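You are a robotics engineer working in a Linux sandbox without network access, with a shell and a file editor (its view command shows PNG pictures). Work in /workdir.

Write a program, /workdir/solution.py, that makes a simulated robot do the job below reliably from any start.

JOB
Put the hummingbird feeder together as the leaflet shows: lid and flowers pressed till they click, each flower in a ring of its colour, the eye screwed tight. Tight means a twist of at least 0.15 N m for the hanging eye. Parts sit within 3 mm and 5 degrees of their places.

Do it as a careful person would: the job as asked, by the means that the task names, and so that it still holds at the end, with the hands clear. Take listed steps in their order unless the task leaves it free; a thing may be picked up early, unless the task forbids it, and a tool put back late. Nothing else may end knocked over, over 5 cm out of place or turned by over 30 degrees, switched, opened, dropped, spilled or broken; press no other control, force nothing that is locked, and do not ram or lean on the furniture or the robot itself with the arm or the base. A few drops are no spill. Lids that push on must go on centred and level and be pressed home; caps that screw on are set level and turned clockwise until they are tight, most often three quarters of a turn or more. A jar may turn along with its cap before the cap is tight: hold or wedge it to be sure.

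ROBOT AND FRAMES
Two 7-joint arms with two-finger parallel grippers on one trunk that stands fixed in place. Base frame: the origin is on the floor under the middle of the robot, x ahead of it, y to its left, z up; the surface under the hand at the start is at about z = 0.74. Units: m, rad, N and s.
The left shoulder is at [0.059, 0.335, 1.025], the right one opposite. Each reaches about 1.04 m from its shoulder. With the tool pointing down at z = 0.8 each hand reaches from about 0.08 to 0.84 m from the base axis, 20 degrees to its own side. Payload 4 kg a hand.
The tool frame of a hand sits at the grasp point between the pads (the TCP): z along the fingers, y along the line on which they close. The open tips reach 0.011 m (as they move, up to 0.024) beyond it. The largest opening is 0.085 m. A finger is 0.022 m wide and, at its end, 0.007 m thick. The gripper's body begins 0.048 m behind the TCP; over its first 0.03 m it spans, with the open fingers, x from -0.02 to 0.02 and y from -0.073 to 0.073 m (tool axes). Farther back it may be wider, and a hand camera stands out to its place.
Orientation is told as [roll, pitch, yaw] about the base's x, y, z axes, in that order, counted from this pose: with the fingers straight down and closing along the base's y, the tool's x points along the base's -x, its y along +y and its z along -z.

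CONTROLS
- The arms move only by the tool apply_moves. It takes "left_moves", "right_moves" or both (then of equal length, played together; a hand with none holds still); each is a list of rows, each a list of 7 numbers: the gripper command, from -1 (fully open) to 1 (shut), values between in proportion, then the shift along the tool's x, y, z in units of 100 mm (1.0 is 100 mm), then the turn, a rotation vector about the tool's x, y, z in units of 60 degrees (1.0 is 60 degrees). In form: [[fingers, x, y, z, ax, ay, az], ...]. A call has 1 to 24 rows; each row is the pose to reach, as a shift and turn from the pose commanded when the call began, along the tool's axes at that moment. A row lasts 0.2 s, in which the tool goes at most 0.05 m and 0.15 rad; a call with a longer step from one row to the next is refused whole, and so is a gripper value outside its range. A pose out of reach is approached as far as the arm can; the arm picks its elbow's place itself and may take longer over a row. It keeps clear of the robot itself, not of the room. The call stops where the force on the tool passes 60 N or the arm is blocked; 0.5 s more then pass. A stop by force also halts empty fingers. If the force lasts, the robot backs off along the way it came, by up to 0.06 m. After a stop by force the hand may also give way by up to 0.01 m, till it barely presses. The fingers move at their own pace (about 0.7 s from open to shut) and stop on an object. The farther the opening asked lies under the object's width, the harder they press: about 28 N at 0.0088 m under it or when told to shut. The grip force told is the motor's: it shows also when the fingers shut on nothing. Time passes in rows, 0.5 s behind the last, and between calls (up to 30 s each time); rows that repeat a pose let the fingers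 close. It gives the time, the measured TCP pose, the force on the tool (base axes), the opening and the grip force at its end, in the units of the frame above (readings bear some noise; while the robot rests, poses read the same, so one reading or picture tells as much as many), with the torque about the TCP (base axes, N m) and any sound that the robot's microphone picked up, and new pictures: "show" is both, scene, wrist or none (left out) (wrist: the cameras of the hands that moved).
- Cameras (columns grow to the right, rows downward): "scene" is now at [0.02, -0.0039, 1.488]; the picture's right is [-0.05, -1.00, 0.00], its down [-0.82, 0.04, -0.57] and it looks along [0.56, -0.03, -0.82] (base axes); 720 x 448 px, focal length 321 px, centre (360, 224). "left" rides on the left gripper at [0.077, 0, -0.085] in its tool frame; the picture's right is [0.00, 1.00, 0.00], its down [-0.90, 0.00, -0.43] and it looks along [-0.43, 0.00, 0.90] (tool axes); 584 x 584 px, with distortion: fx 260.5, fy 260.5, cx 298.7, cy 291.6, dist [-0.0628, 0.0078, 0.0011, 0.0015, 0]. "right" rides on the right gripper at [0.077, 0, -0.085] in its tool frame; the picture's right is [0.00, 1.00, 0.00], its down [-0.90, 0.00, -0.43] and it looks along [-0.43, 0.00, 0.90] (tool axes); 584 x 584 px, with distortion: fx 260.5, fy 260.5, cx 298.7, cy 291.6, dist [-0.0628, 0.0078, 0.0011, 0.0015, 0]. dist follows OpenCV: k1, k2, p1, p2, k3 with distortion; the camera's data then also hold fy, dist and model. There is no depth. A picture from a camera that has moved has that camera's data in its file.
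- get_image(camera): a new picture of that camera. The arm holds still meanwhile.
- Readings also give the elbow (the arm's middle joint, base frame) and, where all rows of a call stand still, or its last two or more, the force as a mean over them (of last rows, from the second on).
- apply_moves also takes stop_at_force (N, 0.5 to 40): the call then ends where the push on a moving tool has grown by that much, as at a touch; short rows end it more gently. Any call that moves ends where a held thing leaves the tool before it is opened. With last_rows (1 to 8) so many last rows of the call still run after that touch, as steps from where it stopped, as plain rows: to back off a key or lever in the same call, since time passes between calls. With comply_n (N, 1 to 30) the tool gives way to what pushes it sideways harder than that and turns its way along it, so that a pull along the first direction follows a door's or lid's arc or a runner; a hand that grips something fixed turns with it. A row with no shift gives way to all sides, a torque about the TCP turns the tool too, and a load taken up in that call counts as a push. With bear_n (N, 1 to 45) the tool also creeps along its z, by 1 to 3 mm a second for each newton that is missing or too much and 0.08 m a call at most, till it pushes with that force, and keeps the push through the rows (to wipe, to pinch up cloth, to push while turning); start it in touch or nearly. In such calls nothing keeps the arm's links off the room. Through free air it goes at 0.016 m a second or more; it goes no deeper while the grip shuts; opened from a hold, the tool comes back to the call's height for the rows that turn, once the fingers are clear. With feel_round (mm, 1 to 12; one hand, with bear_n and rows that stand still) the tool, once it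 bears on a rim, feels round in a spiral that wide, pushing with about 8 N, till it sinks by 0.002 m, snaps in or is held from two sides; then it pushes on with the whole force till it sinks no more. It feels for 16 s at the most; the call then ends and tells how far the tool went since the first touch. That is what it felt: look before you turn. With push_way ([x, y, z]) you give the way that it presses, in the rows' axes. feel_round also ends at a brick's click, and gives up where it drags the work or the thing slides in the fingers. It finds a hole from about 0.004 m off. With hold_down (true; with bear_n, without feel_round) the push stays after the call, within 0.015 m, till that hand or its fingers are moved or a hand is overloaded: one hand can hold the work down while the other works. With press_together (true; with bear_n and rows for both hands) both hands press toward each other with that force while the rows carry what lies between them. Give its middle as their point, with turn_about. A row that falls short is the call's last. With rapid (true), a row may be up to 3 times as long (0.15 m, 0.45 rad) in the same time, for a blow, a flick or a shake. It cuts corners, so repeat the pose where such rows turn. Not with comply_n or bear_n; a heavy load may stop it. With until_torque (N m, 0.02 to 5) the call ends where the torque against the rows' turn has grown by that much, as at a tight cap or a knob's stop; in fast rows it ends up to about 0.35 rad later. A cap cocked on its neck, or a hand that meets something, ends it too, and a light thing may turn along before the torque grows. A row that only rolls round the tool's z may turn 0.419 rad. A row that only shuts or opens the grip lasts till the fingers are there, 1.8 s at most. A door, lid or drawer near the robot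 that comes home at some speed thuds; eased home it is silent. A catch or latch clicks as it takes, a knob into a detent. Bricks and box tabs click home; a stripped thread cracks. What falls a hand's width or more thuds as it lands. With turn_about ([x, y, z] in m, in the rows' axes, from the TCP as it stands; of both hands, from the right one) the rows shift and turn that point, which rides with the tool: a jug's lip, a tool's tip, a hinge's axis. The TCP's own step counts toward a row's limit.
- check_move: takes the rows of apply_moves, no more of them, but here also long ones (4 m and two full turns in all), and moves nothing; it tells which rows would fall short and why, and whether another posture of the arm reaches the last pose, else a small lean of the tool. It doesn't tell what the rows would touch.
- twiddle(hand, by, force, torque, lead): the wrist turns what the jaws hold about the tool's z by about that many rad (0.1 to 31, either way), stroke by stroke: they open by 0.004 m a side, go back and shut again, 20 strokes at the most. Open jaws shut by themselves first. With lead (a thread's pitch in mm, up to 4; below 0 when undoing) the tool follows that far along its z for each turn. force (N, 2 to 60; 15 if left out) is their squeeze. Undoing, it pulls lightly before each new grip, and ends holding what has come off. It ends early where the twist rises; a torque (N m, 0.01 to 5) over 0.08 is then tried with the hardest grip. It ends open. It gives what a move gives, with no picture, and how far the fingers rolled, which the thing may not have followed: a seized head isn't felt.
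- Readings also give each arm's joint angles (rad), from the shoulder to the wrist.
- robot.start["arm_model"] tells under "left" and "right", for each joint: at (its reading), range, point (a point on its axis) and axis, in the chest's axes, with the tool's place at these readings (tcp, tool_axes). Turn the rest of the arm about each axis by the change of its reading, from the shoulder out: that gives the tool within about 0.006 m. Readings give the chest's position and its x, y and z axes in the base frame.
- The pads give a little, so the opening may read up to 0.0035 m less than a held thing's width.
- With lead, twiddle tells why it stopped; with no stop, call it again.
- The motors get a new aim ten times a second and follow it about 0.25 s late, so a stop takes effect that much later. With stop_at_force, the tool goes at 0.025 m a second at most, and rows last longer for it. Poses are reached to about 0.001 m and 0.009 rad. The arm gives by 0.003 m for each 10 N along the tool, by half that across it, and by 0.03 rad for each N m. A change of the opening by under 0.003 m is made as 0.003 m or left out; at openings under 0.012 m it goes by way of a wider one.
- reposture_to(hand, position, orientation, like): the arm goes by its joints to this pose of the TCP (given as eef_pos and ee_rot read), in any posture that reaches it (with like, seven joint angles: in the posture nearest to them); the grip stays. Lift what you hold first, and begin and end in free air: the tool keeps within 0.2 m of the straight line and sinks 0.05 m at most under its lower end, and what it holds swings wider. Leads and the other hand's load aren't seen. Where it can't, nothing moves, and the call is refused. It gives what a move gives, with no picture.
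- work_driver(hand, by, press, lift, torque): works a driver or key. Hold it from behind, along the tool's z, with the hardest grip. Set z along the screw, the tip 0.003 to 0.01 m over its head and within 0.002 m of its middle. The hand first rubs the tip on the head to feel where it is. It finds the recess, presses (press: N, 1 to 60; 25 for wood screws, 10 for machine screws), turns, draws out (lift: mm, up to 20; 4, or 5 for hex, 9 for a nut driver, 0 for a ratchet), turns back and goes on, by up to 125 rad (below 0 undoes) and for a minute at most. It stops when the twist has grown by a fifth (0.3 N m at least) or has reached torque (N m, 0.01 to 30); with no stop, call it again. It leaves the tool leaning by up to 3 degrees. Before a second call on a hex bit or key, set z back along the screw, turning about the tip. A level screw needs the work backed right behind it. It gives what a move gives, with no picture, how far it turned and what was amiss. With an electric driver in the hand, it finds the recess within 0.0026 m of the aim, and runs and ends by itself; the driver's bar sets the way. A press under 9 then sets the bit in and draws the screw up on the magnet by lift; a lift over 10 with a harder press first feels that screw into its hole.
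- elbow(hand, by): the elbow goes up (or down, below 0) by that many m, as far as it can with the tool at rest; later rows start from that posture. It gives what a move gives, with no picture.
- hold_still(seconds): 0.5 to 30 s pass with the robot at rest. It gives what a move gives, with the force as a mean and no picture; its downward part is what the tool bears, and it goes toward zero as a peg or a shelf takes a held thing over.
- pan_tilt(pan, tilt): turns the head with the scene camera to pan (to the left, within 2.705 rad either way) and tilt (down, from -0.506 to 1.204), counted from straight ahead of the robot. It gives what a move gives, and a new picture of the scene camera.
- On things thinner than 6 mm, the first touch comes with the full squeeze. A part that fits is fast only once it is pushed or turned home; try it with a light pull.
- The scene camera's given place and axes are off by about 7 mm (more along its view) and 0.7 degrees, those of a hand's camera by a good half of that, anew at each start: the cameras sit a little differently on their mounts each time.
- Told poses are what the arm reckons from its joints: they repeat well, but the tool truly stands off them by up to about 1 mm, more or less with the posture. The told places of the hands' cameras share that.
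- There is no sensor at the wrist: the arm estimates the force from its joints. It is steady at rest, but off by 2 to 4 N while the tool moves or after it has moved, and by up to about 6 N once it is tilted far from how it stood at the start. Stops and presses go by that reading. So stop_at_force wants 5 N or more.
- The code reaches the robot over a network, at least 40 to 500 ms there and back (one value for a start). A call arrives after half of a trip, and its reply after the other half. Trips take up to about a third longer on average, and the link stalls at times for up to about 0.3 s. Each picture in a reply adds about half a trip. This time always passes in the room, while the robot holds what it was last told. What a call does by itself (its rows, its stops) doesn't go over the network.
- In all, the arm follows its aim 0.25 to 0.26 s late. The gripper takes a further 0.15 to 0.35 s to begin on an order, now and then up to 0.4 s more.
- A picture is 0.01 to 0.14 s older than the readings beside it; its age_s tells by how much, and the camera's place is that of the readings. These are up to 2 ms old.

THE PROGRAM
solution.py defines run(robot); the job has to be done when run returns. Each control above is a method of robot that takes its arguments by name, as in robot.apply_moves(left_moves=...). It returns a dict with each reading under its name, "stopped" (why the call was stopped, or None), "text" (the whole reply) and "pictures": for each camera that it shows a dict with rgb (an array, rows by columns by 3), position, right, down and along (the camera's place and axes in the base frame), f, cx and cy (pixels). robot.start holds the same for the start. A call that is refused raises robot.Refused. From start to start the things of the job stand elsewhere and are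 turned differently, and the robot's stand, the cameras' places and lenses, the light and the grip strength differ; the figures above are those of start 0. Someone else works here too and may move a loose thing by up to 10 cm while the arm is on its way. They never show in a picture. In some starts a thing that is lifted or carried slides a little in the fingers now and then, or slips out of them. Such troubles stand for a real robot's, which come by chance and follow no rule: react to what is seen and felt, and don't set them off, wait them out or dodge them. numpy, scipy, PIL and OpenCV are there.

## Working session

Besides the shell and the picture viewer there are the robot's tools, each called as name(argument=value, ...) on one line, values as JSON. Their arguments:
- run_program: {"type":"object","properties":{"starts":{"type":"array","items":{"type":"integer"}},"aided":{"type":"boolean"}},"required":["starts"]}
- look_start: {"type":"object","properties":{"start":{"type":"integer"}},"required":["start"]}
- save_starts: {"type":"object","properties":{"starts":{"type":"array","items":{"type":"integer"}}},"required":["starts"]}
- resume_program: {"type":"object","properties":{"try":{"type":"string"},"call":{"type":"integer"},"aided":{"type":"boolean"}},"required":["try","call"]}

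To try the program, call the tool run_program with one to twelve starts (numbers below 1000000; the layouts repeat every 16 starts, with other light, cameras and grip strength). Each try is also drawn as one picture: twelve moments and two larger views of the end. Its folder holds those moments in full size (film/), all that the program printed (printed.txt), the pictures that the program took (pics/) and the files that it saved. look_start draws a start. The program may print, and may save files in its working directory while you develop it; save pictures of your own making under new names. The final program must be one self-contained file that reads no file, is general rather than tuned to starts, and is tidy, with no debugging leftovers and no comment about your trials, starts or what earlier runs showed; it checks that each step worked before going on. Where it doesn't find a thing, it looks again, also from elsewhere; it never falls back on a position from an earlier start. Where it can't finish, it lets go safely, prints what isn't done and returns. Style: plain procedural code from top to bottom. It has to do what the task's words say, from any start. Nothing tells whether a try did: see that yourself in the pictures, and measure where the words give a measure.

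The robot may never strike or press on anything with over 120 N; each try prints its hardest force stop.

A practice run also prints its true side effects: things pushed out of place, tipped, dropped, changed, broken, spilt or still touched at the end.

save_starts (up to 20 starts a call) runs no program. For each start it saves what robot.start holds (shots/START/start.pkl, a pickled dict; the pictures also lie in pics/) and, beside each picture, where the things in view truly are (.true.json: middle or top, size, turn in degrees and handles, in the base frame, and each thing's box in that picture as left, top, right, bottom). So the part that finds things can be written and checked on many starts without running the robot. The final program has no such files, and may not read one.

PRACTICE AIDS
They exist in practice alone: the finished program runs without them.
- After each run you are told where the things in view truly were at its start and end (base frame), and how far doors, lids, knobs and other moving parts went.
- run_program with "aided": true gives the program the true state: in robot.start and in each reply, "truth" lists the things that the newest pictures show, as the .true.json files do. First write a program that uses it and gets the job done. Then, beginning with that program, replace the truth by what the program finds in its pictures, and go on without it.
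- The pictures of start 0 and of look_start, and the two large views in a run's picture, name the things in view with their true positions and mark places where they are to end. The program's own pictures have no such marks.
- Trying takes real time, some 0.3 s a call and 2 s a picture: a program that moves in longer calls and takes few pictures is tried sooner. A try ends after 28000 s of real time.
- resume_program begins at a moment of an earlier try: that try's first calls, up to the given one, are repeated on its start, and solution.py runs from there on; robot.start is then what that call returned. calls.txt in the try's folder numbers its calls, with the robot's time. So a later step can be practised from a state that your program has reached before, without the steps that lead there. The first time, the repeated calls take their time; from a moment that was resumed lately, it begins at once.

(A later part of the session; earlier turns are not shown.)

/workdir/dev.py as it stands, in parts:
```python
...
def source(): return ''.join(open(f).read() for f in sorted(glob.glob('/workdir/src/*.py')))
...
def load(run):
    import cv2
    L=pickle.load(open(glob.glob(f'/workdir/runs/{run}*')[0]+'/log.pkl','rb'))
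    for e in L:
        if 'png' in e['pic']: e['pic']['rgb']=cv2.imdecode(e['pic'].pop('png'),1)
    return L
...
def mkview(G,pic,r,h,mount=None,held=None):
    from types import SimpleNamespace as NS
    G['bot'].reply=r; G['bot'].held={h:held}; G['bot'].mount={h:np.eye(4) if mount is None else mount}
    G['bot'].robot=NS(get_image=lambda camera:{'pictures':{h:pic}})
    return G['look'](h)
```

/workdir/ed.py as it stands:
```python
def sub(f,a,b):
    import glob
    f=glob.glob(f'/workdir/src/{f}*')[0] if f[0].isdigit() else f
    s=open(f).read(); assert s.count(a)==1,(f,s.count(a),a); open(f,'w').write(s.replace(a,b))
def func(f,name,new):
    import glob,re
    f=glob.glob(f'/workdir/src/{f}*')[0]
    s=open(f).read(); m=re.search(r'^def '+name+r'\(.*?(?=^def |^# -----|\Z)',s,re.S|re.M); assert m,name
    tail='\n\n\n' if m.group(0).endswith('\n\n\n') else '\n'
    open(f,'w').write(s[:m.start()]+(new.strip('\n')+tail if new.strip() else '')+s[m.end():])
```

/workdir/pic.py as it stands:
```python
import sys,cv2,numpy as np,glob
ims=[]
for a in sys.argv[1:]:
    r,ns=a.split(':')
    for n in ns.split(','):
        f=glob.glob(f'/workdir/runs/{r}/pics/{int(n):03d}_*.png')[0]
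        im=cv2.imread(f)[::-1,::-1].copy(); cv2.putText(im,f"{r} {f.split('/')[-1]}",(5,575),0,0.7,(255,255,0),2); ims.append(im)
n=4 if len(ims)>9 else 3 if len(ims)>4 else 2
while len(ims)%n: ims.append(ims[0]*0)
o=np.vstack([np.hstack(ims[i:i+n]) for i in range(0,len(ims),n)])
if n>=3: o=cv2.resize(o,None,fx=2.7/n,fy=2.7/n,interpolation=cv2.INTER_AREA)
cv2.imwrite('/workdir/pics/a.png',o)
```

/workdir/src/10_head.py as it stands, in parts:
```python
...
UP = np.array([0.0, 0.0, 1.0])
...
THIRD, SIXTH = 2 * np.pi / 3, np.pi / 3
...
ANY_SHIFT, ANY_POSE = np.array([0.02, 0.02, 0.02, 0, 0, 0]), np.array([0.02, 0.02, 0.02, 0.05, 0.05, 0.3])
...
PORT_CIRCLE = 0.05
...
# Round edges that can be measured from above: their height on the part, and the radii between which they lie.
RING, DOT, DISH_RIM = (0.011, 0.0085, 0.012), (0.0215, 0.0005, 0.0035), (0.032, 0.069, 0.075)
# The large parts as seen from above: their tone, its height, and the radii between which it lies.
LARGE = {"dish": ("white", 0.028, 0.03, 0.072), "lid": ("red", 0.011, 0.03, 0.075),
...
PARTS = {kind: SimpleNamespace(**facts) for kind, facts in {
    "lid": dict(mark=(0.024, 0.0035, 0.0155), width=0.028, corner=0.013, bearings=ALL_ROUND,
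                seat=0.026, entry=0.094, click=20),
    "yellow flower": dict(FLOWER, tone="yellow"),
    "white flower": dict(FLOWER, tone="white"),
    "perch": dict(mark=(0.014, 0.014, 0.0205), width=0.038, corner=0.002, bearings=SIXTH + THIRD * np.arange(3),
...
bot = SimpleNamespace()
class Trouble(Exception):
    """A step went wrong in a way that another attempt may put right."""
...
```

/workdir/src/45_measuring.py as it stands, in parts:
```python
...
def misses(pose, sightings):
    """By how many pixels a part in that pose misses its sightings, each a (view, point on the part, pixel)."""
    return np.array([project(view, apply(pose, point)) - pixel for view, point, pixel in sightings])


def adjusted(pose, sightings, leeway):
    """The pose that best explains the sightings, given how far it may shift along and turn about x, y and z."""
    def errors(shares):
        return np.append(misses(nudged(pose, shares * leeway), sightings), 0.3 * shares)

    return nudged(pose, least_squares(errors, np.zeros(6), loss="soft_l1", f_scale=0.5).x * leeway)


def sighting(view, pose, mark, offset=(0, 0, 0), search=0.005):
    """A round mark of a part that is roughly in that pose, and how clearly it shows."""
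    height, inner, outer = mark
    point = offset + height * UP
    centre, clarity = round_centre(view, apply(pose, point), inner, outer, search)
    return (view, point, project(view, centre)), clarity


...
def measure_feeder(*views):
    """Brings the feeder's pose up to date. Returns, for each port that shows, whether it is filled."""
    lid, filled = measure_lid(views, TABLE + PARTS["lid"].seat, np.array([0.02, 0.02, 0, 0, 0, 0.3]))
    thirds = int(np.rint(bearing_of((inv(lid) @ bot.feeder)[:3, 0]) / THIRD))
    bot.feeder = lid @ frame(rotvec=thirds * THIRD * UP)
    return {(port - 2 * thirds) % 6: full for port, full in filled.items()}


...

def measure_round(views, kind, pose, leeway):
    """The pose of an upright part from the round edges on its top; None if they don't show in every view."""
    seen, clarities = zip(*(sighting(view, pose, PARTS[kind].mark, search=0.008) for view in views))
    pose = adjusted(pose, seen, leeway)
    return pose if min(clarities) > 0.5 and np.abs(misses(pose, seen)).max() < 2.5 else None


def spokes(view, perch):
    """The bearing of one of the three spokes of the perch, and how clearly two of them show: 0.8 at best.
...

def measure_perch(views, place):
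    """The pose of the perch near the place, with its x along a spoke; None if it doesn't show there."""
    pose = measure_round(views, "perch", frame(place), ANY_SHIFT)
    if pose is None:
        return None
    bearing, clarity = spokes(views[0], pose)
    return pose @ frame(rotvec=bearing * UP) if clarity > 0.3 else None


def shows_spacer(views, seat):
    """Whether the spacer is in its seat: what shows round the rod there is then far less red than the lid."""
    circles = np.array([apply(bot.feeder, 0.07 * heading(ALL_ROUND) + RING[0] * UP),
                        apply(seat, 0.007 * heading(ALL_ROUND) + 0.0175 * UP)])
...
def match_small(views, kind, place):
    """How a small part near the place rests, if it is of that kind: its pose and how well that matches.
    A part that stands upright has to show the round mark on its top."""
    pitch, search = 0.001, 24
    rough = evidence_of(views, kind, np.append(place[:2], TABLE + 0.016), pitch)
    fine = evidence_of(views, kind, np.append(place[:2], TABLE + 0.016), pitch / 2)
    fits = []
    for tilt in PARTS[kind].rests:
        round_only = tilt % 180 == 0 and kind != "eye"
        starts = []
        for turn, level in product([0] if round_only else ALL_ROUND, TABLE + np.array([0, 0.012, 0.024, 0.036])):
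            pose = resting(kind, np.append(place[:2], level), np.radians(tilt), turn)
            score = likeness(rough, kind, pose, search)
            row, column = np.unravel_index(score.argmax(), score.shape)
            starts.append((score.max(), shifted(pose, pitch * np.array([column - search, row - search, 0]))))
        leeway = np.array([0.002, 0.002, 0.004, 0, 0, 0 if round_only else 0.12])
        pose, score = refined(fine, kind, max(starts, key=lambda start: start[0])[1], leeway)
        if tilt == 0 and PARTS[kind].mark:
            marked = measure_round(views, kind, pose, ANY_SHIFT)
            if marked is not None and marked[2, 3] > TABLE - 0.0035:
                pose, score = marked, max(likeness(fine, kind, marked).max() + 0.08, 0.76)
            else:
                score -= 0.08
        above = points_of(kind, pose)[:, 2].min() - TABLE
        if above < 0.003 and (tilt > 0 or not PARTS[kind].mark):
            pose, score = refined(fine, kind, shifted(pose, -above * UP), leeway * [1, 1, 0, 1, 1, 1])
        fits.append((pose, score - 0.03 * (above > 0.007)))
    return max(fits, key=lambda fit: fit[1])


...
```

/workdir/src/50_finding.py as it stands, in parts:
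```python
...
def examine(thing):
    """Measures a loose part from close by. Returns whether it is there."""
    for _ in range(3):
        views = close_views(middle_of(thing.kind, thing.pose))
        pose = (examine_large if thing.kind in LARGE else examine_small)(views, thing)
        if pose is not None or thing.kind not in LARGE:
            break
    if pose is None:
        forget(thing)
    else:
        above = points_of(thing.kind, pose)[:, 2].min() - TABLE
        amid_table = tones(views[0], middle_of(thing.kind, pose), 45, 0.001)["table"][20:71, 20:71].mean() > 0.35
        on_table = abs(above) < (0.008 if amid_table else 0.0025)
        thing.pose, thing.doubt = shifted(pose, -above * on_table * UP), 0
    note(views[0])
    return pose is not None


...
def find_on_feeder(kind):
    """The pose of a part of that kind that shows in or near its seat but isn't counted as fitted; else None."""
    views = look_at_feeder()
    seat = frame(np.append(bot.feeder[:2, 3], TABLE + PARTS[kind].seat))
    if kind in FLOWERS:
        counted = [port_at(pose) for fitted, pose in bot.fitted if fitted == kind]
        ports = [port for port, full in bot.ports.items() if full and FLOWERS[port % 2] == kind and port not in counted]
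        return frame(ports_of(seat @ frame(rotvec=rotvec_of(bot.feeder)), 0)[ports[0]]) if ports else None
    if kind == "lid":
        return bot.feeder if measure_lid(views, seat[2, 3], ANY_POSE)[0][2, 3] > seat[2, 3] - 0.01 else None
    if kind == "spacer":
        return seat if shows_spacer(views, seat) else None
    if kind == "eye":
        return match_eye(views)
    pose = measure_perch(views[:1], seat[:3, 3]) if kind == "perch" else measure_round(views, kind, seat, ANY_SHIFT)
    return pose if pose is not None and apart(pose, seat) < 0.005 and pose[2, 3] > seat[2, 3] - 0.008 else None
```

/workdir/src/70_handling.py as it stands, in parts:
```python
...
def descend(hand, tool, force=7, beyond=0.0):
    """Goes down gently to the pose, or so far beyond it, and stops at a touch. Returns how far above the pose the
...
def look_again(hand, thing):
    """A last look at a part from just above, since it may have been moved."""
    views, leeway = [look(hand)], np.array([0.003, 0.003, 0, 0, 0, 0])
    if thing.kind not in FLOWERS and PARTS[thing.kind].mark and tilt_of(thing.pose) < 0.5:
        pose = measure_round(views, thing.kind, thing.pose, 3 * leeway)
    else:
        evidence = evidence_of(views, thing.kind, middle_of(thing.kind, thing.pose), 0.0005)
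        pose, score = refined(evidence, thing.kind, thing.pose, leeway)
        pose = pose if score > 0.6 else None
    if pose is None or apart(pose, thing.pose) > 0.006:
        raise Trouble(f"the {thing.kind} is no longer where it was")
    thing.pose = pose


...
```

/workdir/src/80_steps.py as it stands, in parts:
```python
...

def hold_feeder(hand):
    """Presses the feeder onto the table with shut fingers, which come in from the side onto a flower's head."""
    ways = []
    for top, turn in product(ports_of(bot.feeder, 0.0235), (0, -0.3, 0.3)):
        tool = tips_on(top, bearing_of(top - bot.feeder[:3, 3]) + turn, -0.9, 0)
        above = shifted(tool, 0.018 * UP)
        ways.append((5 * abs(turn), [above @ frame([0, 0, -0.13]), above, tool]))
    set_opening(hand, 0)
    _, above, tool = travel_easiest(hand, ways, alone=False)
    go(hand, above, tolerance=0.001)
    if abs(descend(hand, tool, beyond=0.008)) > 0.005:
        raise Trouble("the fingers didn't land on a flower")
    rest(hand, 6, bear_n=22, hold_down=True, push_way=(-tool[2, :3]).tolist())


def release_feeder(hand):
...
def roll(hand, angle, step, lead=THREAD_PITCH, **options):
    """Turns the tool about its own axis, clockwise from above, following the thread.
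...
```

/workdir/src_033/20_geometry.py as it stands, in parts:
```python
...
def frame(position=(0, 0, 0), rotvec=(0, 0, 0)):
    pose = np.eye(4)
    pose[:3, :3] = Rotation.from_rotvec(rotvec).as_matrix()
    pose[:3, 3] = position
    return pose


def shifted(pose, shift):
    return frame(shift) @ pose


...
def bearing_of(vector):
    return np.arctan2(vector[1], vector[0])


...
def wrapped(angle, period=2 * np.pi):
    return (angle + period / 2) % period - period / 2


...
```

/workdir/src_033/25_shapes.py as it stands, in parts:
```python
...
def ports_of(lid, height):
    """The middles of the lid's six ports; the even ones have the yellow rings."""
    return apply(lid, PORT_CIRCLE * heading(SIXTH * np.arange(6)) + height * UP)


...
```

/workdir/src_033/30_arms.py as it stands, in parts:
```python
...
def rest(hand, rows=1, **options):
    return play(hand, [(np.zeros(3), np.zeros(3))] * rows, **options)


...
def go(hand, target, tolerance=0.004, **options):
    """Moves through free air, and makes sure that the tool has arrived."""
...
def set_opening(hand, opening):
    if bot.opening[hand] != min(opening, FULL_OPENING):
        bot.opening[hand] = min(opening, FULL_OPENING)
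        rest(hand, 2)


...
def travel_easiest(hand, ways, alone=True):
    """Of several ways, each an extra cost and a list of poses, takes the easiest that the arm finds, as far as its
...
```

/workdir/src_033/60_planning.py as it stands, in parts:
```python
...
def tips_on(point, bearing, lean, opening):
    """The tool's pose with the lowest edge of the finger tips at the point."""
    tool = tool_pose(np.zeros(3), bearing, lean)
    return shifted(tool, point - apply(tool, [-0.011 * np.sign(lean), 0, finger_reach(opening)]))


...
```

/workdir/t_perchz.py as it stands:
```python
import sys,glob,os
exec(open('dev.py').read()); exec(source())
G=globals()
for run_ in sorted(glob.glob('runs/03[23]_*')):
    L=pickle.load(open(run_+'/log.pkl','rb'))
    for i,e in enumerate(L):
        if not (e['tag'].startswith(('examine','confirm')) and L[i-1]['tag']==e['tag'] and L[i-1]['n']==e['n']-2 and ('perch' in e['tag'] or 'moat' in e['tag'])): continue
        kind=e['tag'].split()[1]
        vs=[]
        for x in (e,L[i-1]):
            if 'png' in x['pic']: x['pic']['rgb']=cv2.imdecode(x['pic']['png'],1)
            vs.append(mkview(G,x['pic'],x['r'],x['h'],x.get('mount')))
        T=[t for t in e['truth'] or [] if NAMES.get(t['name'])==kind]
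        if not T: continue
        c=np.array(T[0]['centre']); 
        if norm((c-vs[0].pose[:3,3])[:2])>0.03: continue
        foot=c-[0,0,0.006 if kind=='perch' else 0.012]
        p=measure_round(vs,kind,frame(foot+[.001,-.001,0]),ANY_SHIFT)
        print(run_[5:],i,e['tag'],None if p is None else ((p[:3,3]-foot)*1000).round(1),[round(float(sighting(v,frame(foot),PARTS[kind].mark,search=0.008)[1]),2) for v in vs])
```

View /workdir/pics/a.png

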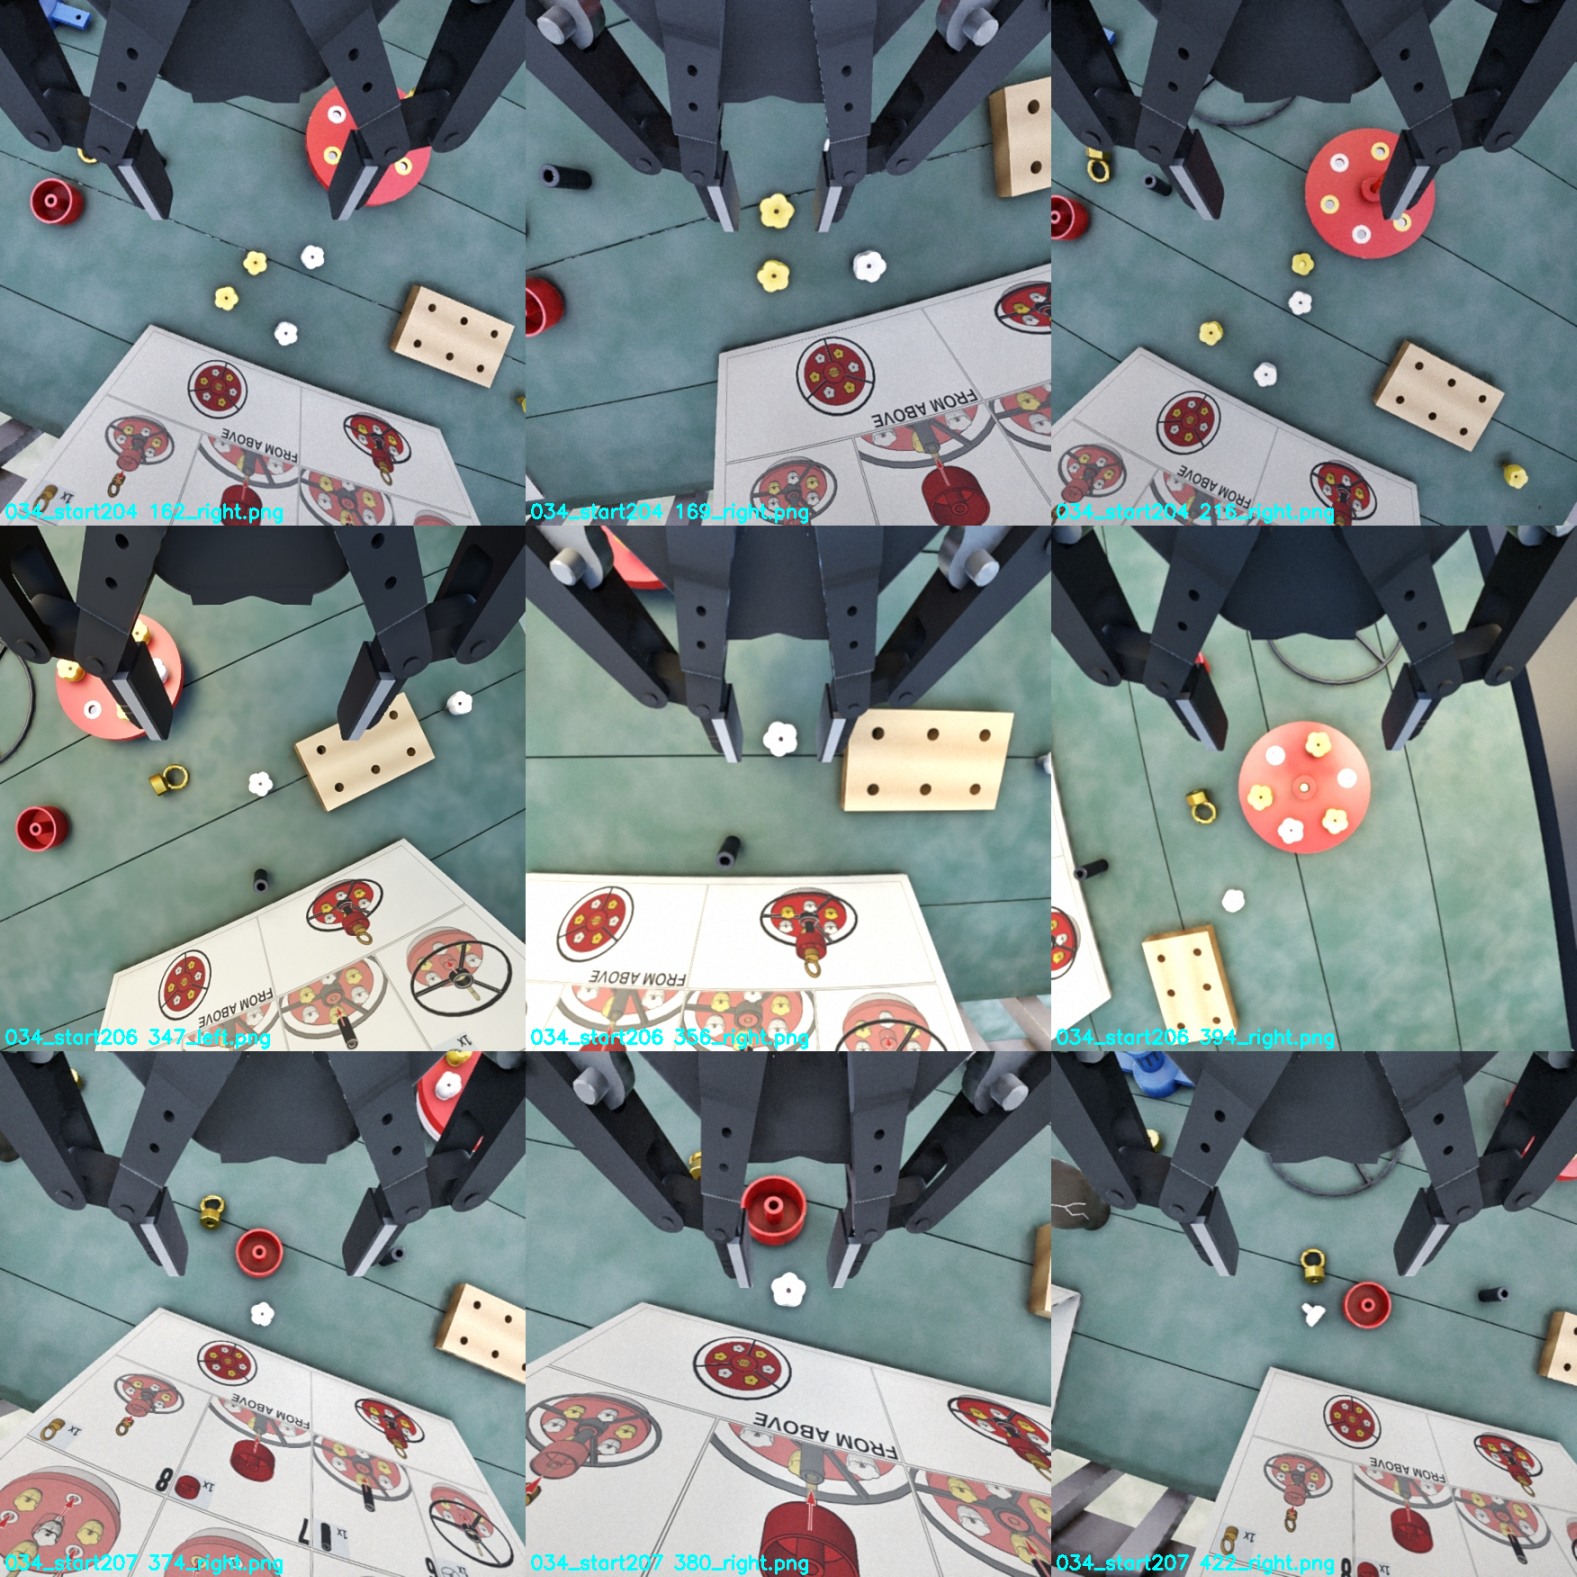

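```bash
cd /workdir && sed -n '545,660p' runs/034_start200/calls.txt | awk '{printf "%s:%s:%s ",$1,$2,substr($4,1,5)}'; echo; ls runs/034_start205/pics | grep png | sed 's/.png//;s/_left/l/;s/_right/r/' | tr '\n' ' ' | tail -c 330; python pic.py 034_start200:080,106,545,586,728,737
```

```text
545:1019.5:apply 546:1024.0:apply 547:1026.3:apply 548:1029.4:apply 549:1030.4:apply 550:1031.5:apply 551:1032.5:apply 552:1034.1:apply 553:1039.1:apply 554:1040.8:apply 555:1044.0:apply 556:1045.1:apply 557:1046.1:apply 558:1047.7:apply 559:1051.6:apply 560:1053.2:apply 561:1056.6:apply 562:1057.6:apply 563:1058.7:apply 564:1059.7:apply 565:1061.3:apply 566:1066.0:apply 567:1067.7:apply 568:1070.9:apply 569:1071.9:apply 570:1073.0:apply 571:1074.0:apply 572:1075.6:apply 573:1079.0:apply 574:1080.6:apply 575:1083.9:apply 576:1084.9:apply 577:1086.5:apply 578:1090.1:apply 579:1091.7:apply 580:1095.0:apply 581:1096.0:apply 582:1097.1:apply 583:1098.1:apply 584:1099.8:apply 585:1103.2:apply 586:1104.8:apply 587:1108.0:apply 588:1109.1:apply 589:1110.1:apply 590:1111.1:apply 591:1112.8:apply 592:1116.2:apply 593:1117.9:apply 594:1121.1:apply 595:1122.2:apply 596:1123.2:apply 597:1124.2:apply 598:1126.3:apply 599:1129.7:apply 600:1131.1:apply 601:1134.3:apply 602:1135.4:apply 603:1136.4:apply 604:1137.5:apply 605:1139.1:apply 606:1143.3:apply 607:1144.9:apply 608:1148.2:apply 609:1149.2:apply 610:1151.0:apply 611:1157.1:apply 612:1158.6:apply 613:1162.2:apply 614:1163.2:apply 615:1164.2:apply 616:1166.1:apply 617:1168.3:apply 618:1169.8:apply 619:1173.2:apply 620:1179.0:apply 621:1183.7:apply 622:1185.3:apply 623:1188.9:apply 624:1189.9:apply 625:1191.6:apply 626:1192.9:apply 627:1194.1:apply 628:1198.3:apply 629:1199.8:apply 630:1203.7:apply 631:1205.4:apply 632:1209.0:apply 633:1210.6:apply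 634:1212.3:apply 635:1214.7:apply 636:1216.4:apply 637:1218.0:apply 638:1219.0:apply 639:1220.3:apply 640:1226.2:repos 641:1227.2:apply 642:1228.3:apply 643:1229.9:apply 644:1240.2:repos 645:1241.3:apply 646:1248.5:repos 647:1249.5:apply 648:1251.5:apply 649:1251.7:get_i 650:1256.4:repos 651:1257.5:apply 652:1257.6:get_i 653:1263.8:repos 654:1264.8:apply 655:1271.6:repos 656:1272.6:apply 657:1274.3:apply 658:1274.4:get_i 659:1277.0:repos 660:1278.1:apply 
301r 310r 326r 328r 336l 338l 346r 356r 370r 372r 378l 380l 386l 397l 415r 417r 421r 423r 429r 440r 443r 446r 449r 466r 469r 475l 479l 482l 485l 490r 492r 499l 501l 507l 517l 530r 532r 539l 541l 549r 556r 559r 564l 567l 570l 573l 579r 581r 587l 589l 595l 604l 620r 622r 626r 628r 634r 642r 657r 659r 663r 665r 671r 697l 802r 804r 
```

View /workdir/pics/a.png

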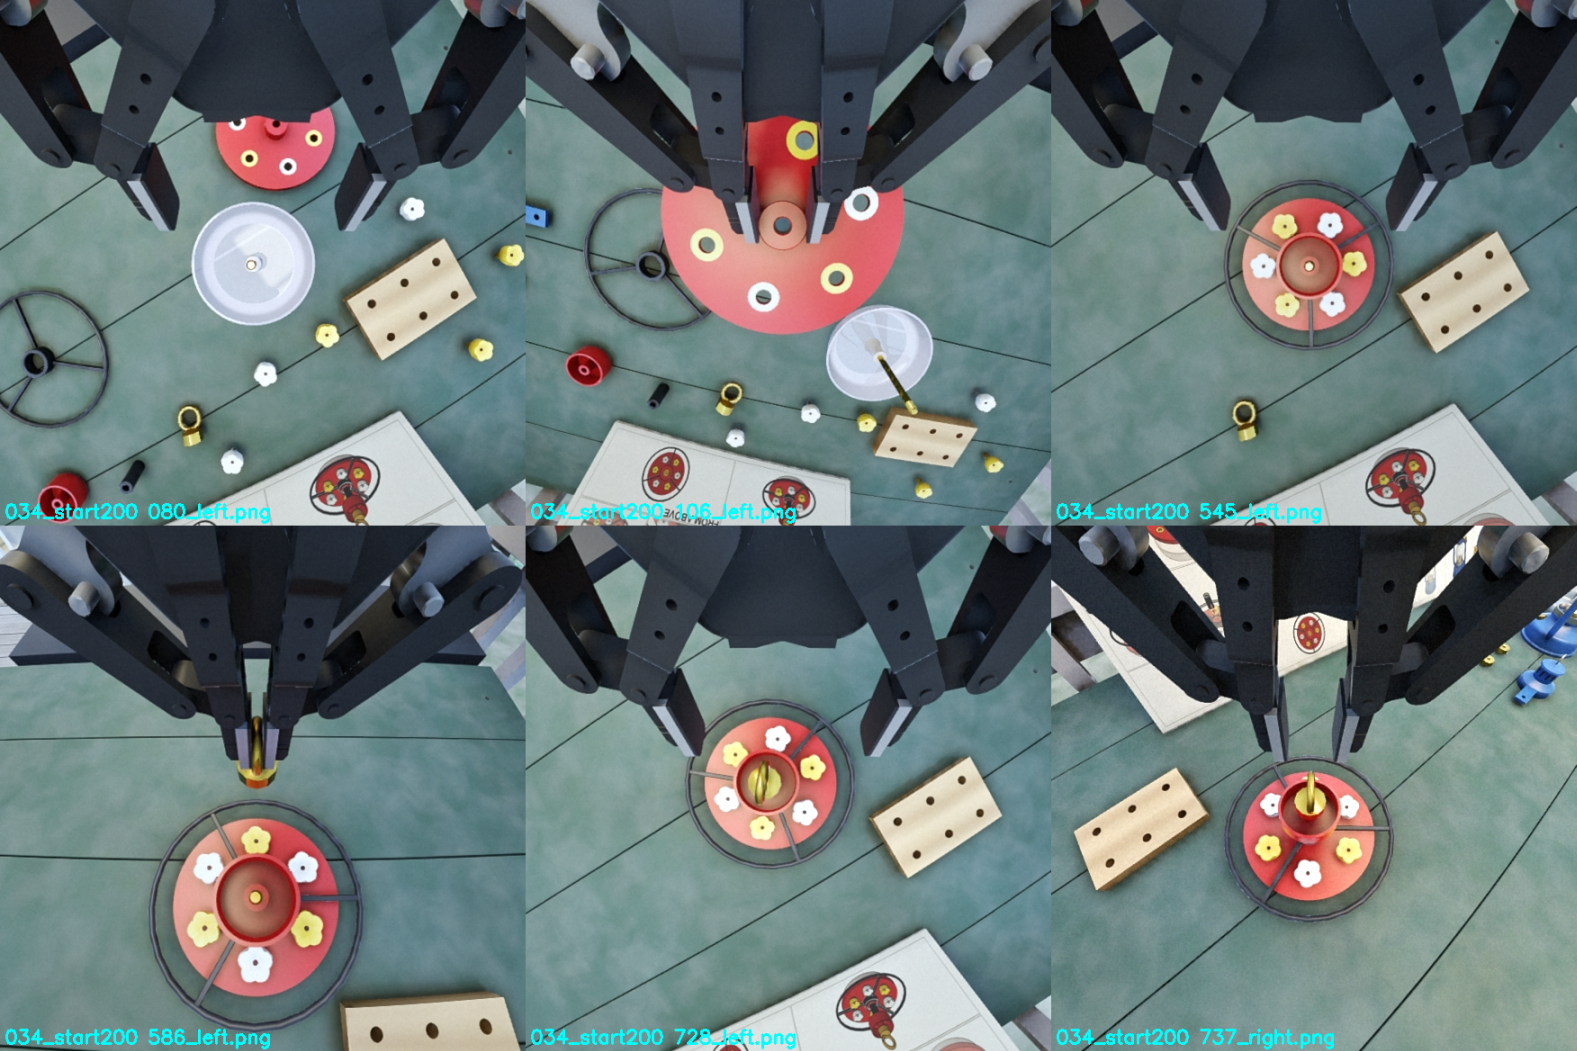

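```bash
cd /workdir && for r in runs/032_start[256] runs/033_*; do echo "$r $(grep -o "w 0.0[0-9]* [0-9.]* {'stop" $r/printed.txt | awk '$3>5{print $3}' | head -1) $(grep '^== .* eye' $r/printed.txt | head -1)"; done; grep -v "match " runs/033_start12/printed.txt | sed -n '/^== .* eye/,$p' | cut -c1-220
```

```text
runs/032_start2 40.1 == #692 t=1456 eye
runs/032_start5 31.5 == #550 t=1185 eye
runs/032_start6 23.0 == #619 t=1307 eye
runs/033_start0 27.3 == #514 t=1132 eye
runs/033_start10 31.9 == #512 t=1123 eye
runs/033_start11 42.1 == #540 t=1086 eye
runs/033_start12 43.5 == #534 t=1204 eye
runs/033_start13 35.4 
runs/033_start14 24.8 
runs/033_start15 22.8 == #641 t=1301 eye
runs/033_start3 25.2 
runs/033_start4 22.7 == #497 t=1137 eye
runs/033_start7 43.2 == #518 t=1040 eye
runs/033_start8 28.9 == #543 t=1087 eye
runs/033_start9 31.6 == #612 t=1314 eye
== #534 t=1204 eye
  examine True eye at [ 0.658 -0.321  0.75 ] tilt 108 turn 107 | err [ 1.3 -1.3  1. ] true tilt 108 yaw 107.0
  pick right b-163 l-17
  again eye at [ 0.659 -0.32   0.75 ] tilt 108 turn 107 | err [ 1.5 -0.1  1. ] true tilt 108 yaw 107.0
  width 0.0259
  held eye at [0.456 0.012 0.895] tilt 0 turn 178 | err [ 0.1  0.1 -0.1] true tilt 0 yaw 178.0 moved [ 0. -0.  0.]
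  aim left b-1 l0 lid at [0.532 0.01  0.778] tilt 0 turn -47 | err [-1.5  0.6  0. ] true tilt 0 yaw -47.0
    #577 1308.3 apply l p [0.5333, 0.0096, 0.9083] F [1.5, 0.1, 0.1] w 0.0059 42.7 {'stop_at_force': 7} stopped in row 4 (left hand): FORCE 
    #578 1309.9 apply l p [0.5319, 0.01, 0.9045] F [-0.8, -0.1, -0.2] w 0.0059 42.1 {'stop_at_force': 7} stopped in row 4 (left hand): FORCE 
  lower above -0.1
    #583 1323.4 apply r p [0.5151, -0.05, 0.8135] F [-0.9, -1.8, 3.4] w 0.0 33.6 {'stop_at_force': 7} stopped in row 6 (right hand): FORCE 
    #651 1500.1 apply l p [0.5332, 0.0105, 0.8977] F [1.5, 1.6, -1.0] w 0.0059 42.5 {'until_torque': 0.35} stopped in row 21 (left hand): the torque grew by the amount asked 
     roll 3.14 stroke 11 [0.5332 0.0105 0.8977] [1.5, 1.6, -1.0] [0.07, 0.08, 0.1] 0.0059 True
     roll 0.70 stroke 11 [0.533  0.0107 0.8978] [0.9, 2.1, -1.6] [0.08, 0.16, 0.1] 0.0111 False
    #660 1521.0 apply l p [0.5332, 0.0106, 0.8978] F [-0.3, 1.9, -0.8] w 0.0059 43.1 {'until_torque': 0.35} stopped in row 7 (left hand): the torque grew by the amount asked 
     roll 3.14 stroke 12 [0.5332 0.0106 0.8978] [-0.3, 1.9, -0.8] [0.15, -0.04, -0.24] 0.0059 True
    #662 1525.1 apply l p [0.5344, 0.0106, 0.8985] F [3.2, -1.6, -1.5] w 0.01 17.2 {'until_torque': 0.35} stopped in row 8 (left hand): the torque grew by the amount asked 
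     roll 0.70 stroke 12 [0.5344 0.0106 0.8985] [3.2, -1.6, -1.5] [0.11, 0.05, 0.31] 0.01 True
  on feeder eye at [0.534 0.011 0.872] tilt 0 turn 111 | err [-1.1 -0.2 -1.4] true tilt 0 yaw 113.0 111111
The eye is in place.
The feeder is complete.
FINAL [('dis', 0, 800, 0), ('per', 1, 782, 0, 0), ('spa', 0, 807, 0), ('moa', 0, 837, 0), ('lid', 0, 778, 0), ('yel', 50, 777, 0), ('yel', 50, 777, 0), ('yel', 50, 777, 0), ('whi', 51, 777, 0), ('whi', 50, 777, 0), ('whi
cpu 54.552030633 clock 1565.6 calls 679
```

```bash
cd /workdir && python - <<'E'
from ed import *
func('80','hold_feeder','''
def hold_feeder(hand):
    """Presses the feeder onto the table. The fingers come in from the side, onto the heads of two flowers."""
    tops, opening, ways = ports_of(bot.feeder, 0.0235), PORT_CIRCLE - 0.007, []
    for between, turn in product((tops + np.roll(tops, 1, axis=0)) / 2, (0, -0.2, 0.2)):
        tool = tips_on(between, bearing_of(between - bot.feeder[:3, 3]) + turn, -0.9, opening)
        above = shifted(tool, 0.018 * UP)
        ways.append((8 * abs(turn), [above @ frame([0, 0, -0.13]), above, tool]))
    set_opening(hand, opening)
    _, above, tool = travel_easiest(hand, ways, alone=False)
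    go(hand, above, tolerance=0.001)
    if abs(descend(hand, tool, beyond=0.008)) > 0.005:
        raise Trouble("the fingers didn't land on the flowers")
    rest(hand, 8, bear_n=30, hold_down=True, push_way=(-tool[2, :3]).tolist())
''')
# perch
sub('10','''RING, DOT, DISH_RIM = (0.011, 0.0085, 0.012), (0.0215, 0.0005, 0.0035), (0.032, 0.069, 0.075)
''','''RING, DOT = (0.011, 0.0085, 0.012), (0.0215, 0.0005, 0.0035)
DISH_RIM, PERCH_RIM = (0.032, 0.069, 0.075), (0.0025, 0.092, 0.1)
''')
func('45','measure_round','''
def measure_round(views, mark, pose, leeway):
    """The pose of an upright part from round edges on it; None if they don't show in every view."""
    seen, clarities = zip(*(sighting(view, pose, mark, search=0.008) for view in views))
    pose = adjusted(pose, seen, leeway)
    return pose if min(clarities) > 0.5 and np.abs(misses(pose, seen)).max() < 2.5 else None
''')
func('45','measure_perch','''
def measure_perch(views, place):
    """The pose of the perch near the place, with its x along a spoke; None if it doesn't show there.
    The height is taken from the rim, since a slanted view shows both ends of the hub."""
    pose = measure_round(views, PERCH_RIM, frame(place), ANY_SHIFT)
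    if pose is not None:
        pose = measure_round(views[:1], PARTS["perch"].mark, pose, ANY_SHIFT * [1, 1, 0, 0, 0, 0])
    if pose is None:
        return None
    bearing, clarity = spokes(views[0], pose)
    return pose @ frame(rotvec=bearing * UP) if clarity > 0.3 else None
''')
sub('45','measure_round(views, kind, pose, ANY_SHIFT)','measure_round(views, PARTS[kind].mark, pose, ANY_SHIFT)')
sub('70','measure_round(views, thing.kind, thing.pose, 3 * leeway)','measure_round(views, PARTS[thing.kind].mark, thing.pose, 3 * leeway)')
sub('50','''    pose = measure_perch(views[:1], seat[:3, 3]) if kind == "perch" else measure_round(views, kind, seat, ANY_SHIFT)
''','''    if kind == "perch":
        pose = measure_perch(views, seat[:3, 3])
    else:
        pose = measure_round(views, PARTS[kind].mark, seat, ANY_SHIFT)
''')
s=open('t_perchz.py').read()
s=s.replace("p=measure_round(vs,kind,frame(foot+[.001,-.001,0]),ANY_SHIFT)","if kind!='perch': continue\n        p=measure_perch(vs,foot+[.001,-.001,0])").replace("PARTS[kind].mark","PERCH_RIM")
open('t_perchz.py','w').write(s)
E
python t_perchz.py
```

```text
032_start1 69 examine perch [ 0.2 -0.1 -5.5] [0.69, 0.6]
032_start1 71 examine perch [ 0.5  0.1 -6.6] [0.69, 0.58]
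032_start1 73 examine perch [ 0.4  0.  -5.6] [0.69, 0.57]
032_start1 99 examine perch [ 0.2  0.1 -6.5] [0.69, 0.56]
032_start1 101 examine perch [ 0.1  0.1 -6.9] [0.69, 0.55]
032_start1 103 examine perch [ 0.2 -0.  -5.8] [0.69, 0.59]
032_start1 129 examine perch [ 0.2  0.1 -6.3] [0.68, 0.58]
032_start1 131 examine perch [ 0.1  0.  -6.4] [0.69, 0.58]
032_start1 133 examine perch [ 0.2 -0.  -6.2] [0.67, 0.57]
032_start2 84 examine perch [ 0.3 -0.5  1.9] [0.79, 0.71]
032_start2 97 examine perch [-0.   0.2  3.2] [0.83, 0.69]
032_start2 101 confirm perch [-0.  -0.1  2.2] [0.76, 0.6]
032_start2 109 confirm perch [-0.3 -1.8 -3.7] [0.74, 0.61]
032_start2 111 confirm perch [ 0.2 -0.1  2.5] [0.71, 0.57]
032_start2 115 confirm perch [-0.6  0.4  2.1] [0.74, 0.59]
032_start5 78 examine perch [-0.2 -0.6 -5.2] [0.69, 0.63]
032_start5 80 examine perch [-0.3 -0.3  0.9] [0.7, 0.61]
032_start5 84 confirm perch [-0.7  1.1  2.5] [0.67, 0.71]
032_start6 67 examine perch [-0.6 -0.3 -5. ] [0.78, 0.54]
032_start6 71 confirm perch None [0.48, 0.52]
033_start0 73 examine perch [-0.   0.1  2. ] [0.92, 0.88]
033_start0 77 confirm perch [-2.1  0.1  3.5] [0.75, 0.85]
033_start10 75 examine perch [-0.6 -0.1  1.7] [0.88, 0.81]
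033_start10 79 confirm perch [-0.8  0.2  1.2] [0.88, 0.77]
033_start11 71 examine perch [-0.4 -0.5 -5.8] [0.69, 0.57]
033_start11 82 examine perch [ 0.3 -0.6 -5.2] [0.69, 0.62]
033_start11 86 confirm perch [ 0.9 -1.   2.4] [0.58, 0.54]
033_start12 78 examine perch [ 1.2 -0.4 -7.7] [0.68, 0.55]
033_start12 82 confirm perch None [0.57, 0.46]
033_start13 67 examine perch [-0.7 -0.4 -7. ] [0.61, 0.52]
033_start13 79 examine perch [ 1.8 -1.5 -6.7] [0.68, 0.52]
033_start13 83 confirm perch None [0.44, 0.43]
033_start14 93 examine perch [-0.9 -0.  -4.3] [0.81, 0.61]
033_start14 97 confirm perch [-1.6 -0.3  3.4] [0.7, 0.57]
033_start15 97 examine perch [ 0.6 -0.1  1.7] [0.85, 0.75]
033_start15 101 confirm perch [0.3 0.5 2.5] [0.84, 0.82]
033_start15 109 confirm perch [0.3 0.6 2.4] [0.85, 0.8]
033_start15 113 confirm perch [1.  0.9 2. ] [0.83, 0.78]
033_start3 77 examine perch [-0.   0.8  1.2] [0.93, 0.86]
033_start3 81 confirm perch [-1.5  0.7  4.3] [0.7, 0.83]
033_start3 89 confirm perch [-1.2  0.7  3.3] [0.59, 0.83]
033_start3 91 confirm perch [-1.7  0.6  3.2] [0.71, 0.84]
033_start3 100 confirm perch [-1.6  0.8  3.6] [0.58, 0.83]
033_start3 102 confirm perch [-1.2  0.5  4.1] [0.72, 0.83]
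033_start4 67 examine perch [ 0.7 -0.1 -4.8] [0.74, 0.53]
033_start4 71 confirm perch [-0.   0.2  1.3] [0.69, 0.59]
033_start7 73 examine perch [ 0.5  1.1 -5.4] [0.81, 0.61]
033_start7 77 confirm perch [-1.4  1.4 -4. ] [0.73, 0.58]
033_start8 78 examine perch [-0.3  0.2  1.6] [0.82, 0.77]
033_start8 82 confirm perch [-1.1 -0.2  2.2] [0.82, 0.76]
033_start9 95 examine perch [0.3 0.2 2.4] [0.85, 0.71]
033_start9 99 confirm perch [-0.7  0.5  6.8] [0.69, 0.59]
```

```bash
cd /workdir && python - <<'E'
from ed import *
sub('10','''RING, DOT = (0.011, 0.0085, 0.012), (0.0215, 0.0005, 0.0035)
DISH_RIM, PERCH_RIM = (0.032, 0.069, 0.075), (0.0025, 0.092, 0.1)
''','''RING, DOT, DISH_RIM = (0.011, 0.0085, 0.012), (0.0215, 0.0005, 0.0035), (0.032, 0.069, 0.075)
''')
func('45','measure_round','''
def measure_round(views, kind, pose, leeway):
    """The pose of an upright part from the round edges on its top; None if they don't show in every view."""
    seen, clarities = zip(*(sighting(view, pose, PARTS[kind].mark, search=0.008) for view in views))
    pose = adjusted(pose, seen, leeway)
    return pose if min(clarities) > 0.5 and np.abs(misses(pose, seen)).max() < 2.5 else None
''')
func('45','measure_perch','''
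def measure_perch(views, place):
    """The pose of the perch near the place, with its x along a spoke; None if it doesn't show there."""
    pose = measure_round(views, "perch", frame(place), ANY_SHIFT)
    if pose is None:
        return None
    bearing, clarity = spokes(views[0], pose)
    return pose @ frame(rotvec=bearing * UP) if clarity > 0.3 else None
''')
sub('45','measure_round(views, PARTS[kind].mark, pose, ANY_SHIFT)','measure_round(views, kind, pose, ANY_SHIFT)')
sub('70','measure_round(views, PARTS[thing.kind].mark, thing.pose, 3 * leeway)','measure_round(views, thing.kind, thing.pose, 3 * leeway)')
sub('50','''    if kind == "perch":
        pose = measure_perch(views, seat[:3, 3])
    else:
        pose = measure_round(views, PARTS[kind].mark, seat, ANY_SHIFT)
''','''    pose = measure_perch(views[:1], seat[:3, 3]) if kind == "perch" else measure_round(views, kind, seat, ANY_SHIFT)
''')
sub('50','on_table = abs(above) < (0.008 if amid_table else 0.0025)','on_table = above < (0.008 if amid_table else 0.0025)')
E
cat > t_aim.py <<'E'
import sys,glob,os
exec(open('dev.py').read()); exec(source())
G=globals()
for run_ in sorted(glob.glob('runs/03[235]_*')):
    L=pickle.load(open(run_+'/log.pkl','rb'))
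    for i,e in enumerate(L):
        if not e['tag'].startswith('aim '+sys.argv[1]): continue
        e['pic']['rgb']=cv2.imdecode(e['pic']['png'],1)
        t=[t for t in e['truth'] if 'lid' in t['name']][0]
        out=[]
        for held in (e['held'],None):
            v=mkview(G,e['pic'],e['r'],e['h'],e['mount'],held); bot.feeder=e['feeder']
            try:
                f=measure_feeder(v); out.append((len(f),((bot.feeder[:2,3]-t['centre'][:2])*1000).round(1),round(np.degrees(wrapped(bearing_of(bot.feeder[:3,0])-np.radians(t['yaw']),THIRD)),1)))
            except Trouble as x: out.append(str(x))
        print(run_[5:],i,out)
E
python t_aim.py perch
```

```text
032_start2 99 [(6, array([-0.6, -0.8]), np.float64(0.2)), (6, array([-0.6, -0.8]), np.float64(0.3))]
032_start2 113 [(6, array([-0.4, -1.2]), np.float64(0.1)), (6, array([-0.4, -1.2]), np.float64(0.1))]
032_start5 82 [(6, array([-0.5,  1. ]), np.float64(0.0)), (6, array([-0.5,  1. ]), np.float64(0.0))]
032_start6 69 [(6, array([0.5, 0.2]), np.float64(-0.3)), (6, array([0.5, 0.2]), np.float64(-0.3))]
033_start0 75 [(6, array([ 0.1, -0. ]), np.float64(-0.2)), (6, array([ 0.1, -0. ]), np.float64(-0.2))]
033_start10 77 [(6, array([-0.2, -0.2]), np.float64(0.1)), (6, array([-0.2, -0.2]), np.float64(0.1))]
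033_start11 84 [(6, array([-0.2, -0.6]), np.float64(0.4)), (6, array([-0.2, -0.6]), np.float64(0.4))]
033_start12 80 [(6, array([1. , 0.9]), np.float64(0.6)), (6, array([1. , 0.9]), np.float64(0.6))]
033_start13 69 ["the lid isn't in view", "too few of the lid's ports are in view"]
033_start13 81 [(6, array([ 1.2, -1.9]), np.float64(0.3)), (6, array([ 1.2, -1.9]), np.float64(0.3))]
033_start14 95 [(6, array([0.8, 0.3]), np.float64(0.3)), (6, array([0.8, 0.3]), np.float64(0.3))]
033_start15 99 [(4, array([1.5, 0.8]), np.float64(0.1)), (4, array([1.5, 0.8]), np.float64(0.1))]
033_start15 111 [(6, array([ 0.3, -0.6]), np.float64(0.5)), (6, array([ 0.4, -0.6]), np.float64(0.5))]
033_start3 79 [(6, array([-1.1,  0.1]), np.float64(-0.3)), (6, array([-1.1,  0.1]), np.float64(-0.3))]
033_start4 69 [(6, array([ 0.7, -1. ]), np.float64(-0.9)), (6, array([ 0.7, -1. ]), np.float64(-0.9))]
033_start7 75 [(5, array([-0.3,  4.2]), np.float64(0.8)), (6, array([-0.3,  4.3]), np.float64(0.6))]
033_start8 80 [(6, array([-1.5, -0.1]), np.float64(0.4)), (6, array([-1.5, -0.1]), np.float64(0.4))]
033_start9 97 [(6, array([0.5, 0.4]), np.float64(-0.4)), (6, array([0.5, 0.4]), np.float64(-0.4))]
```

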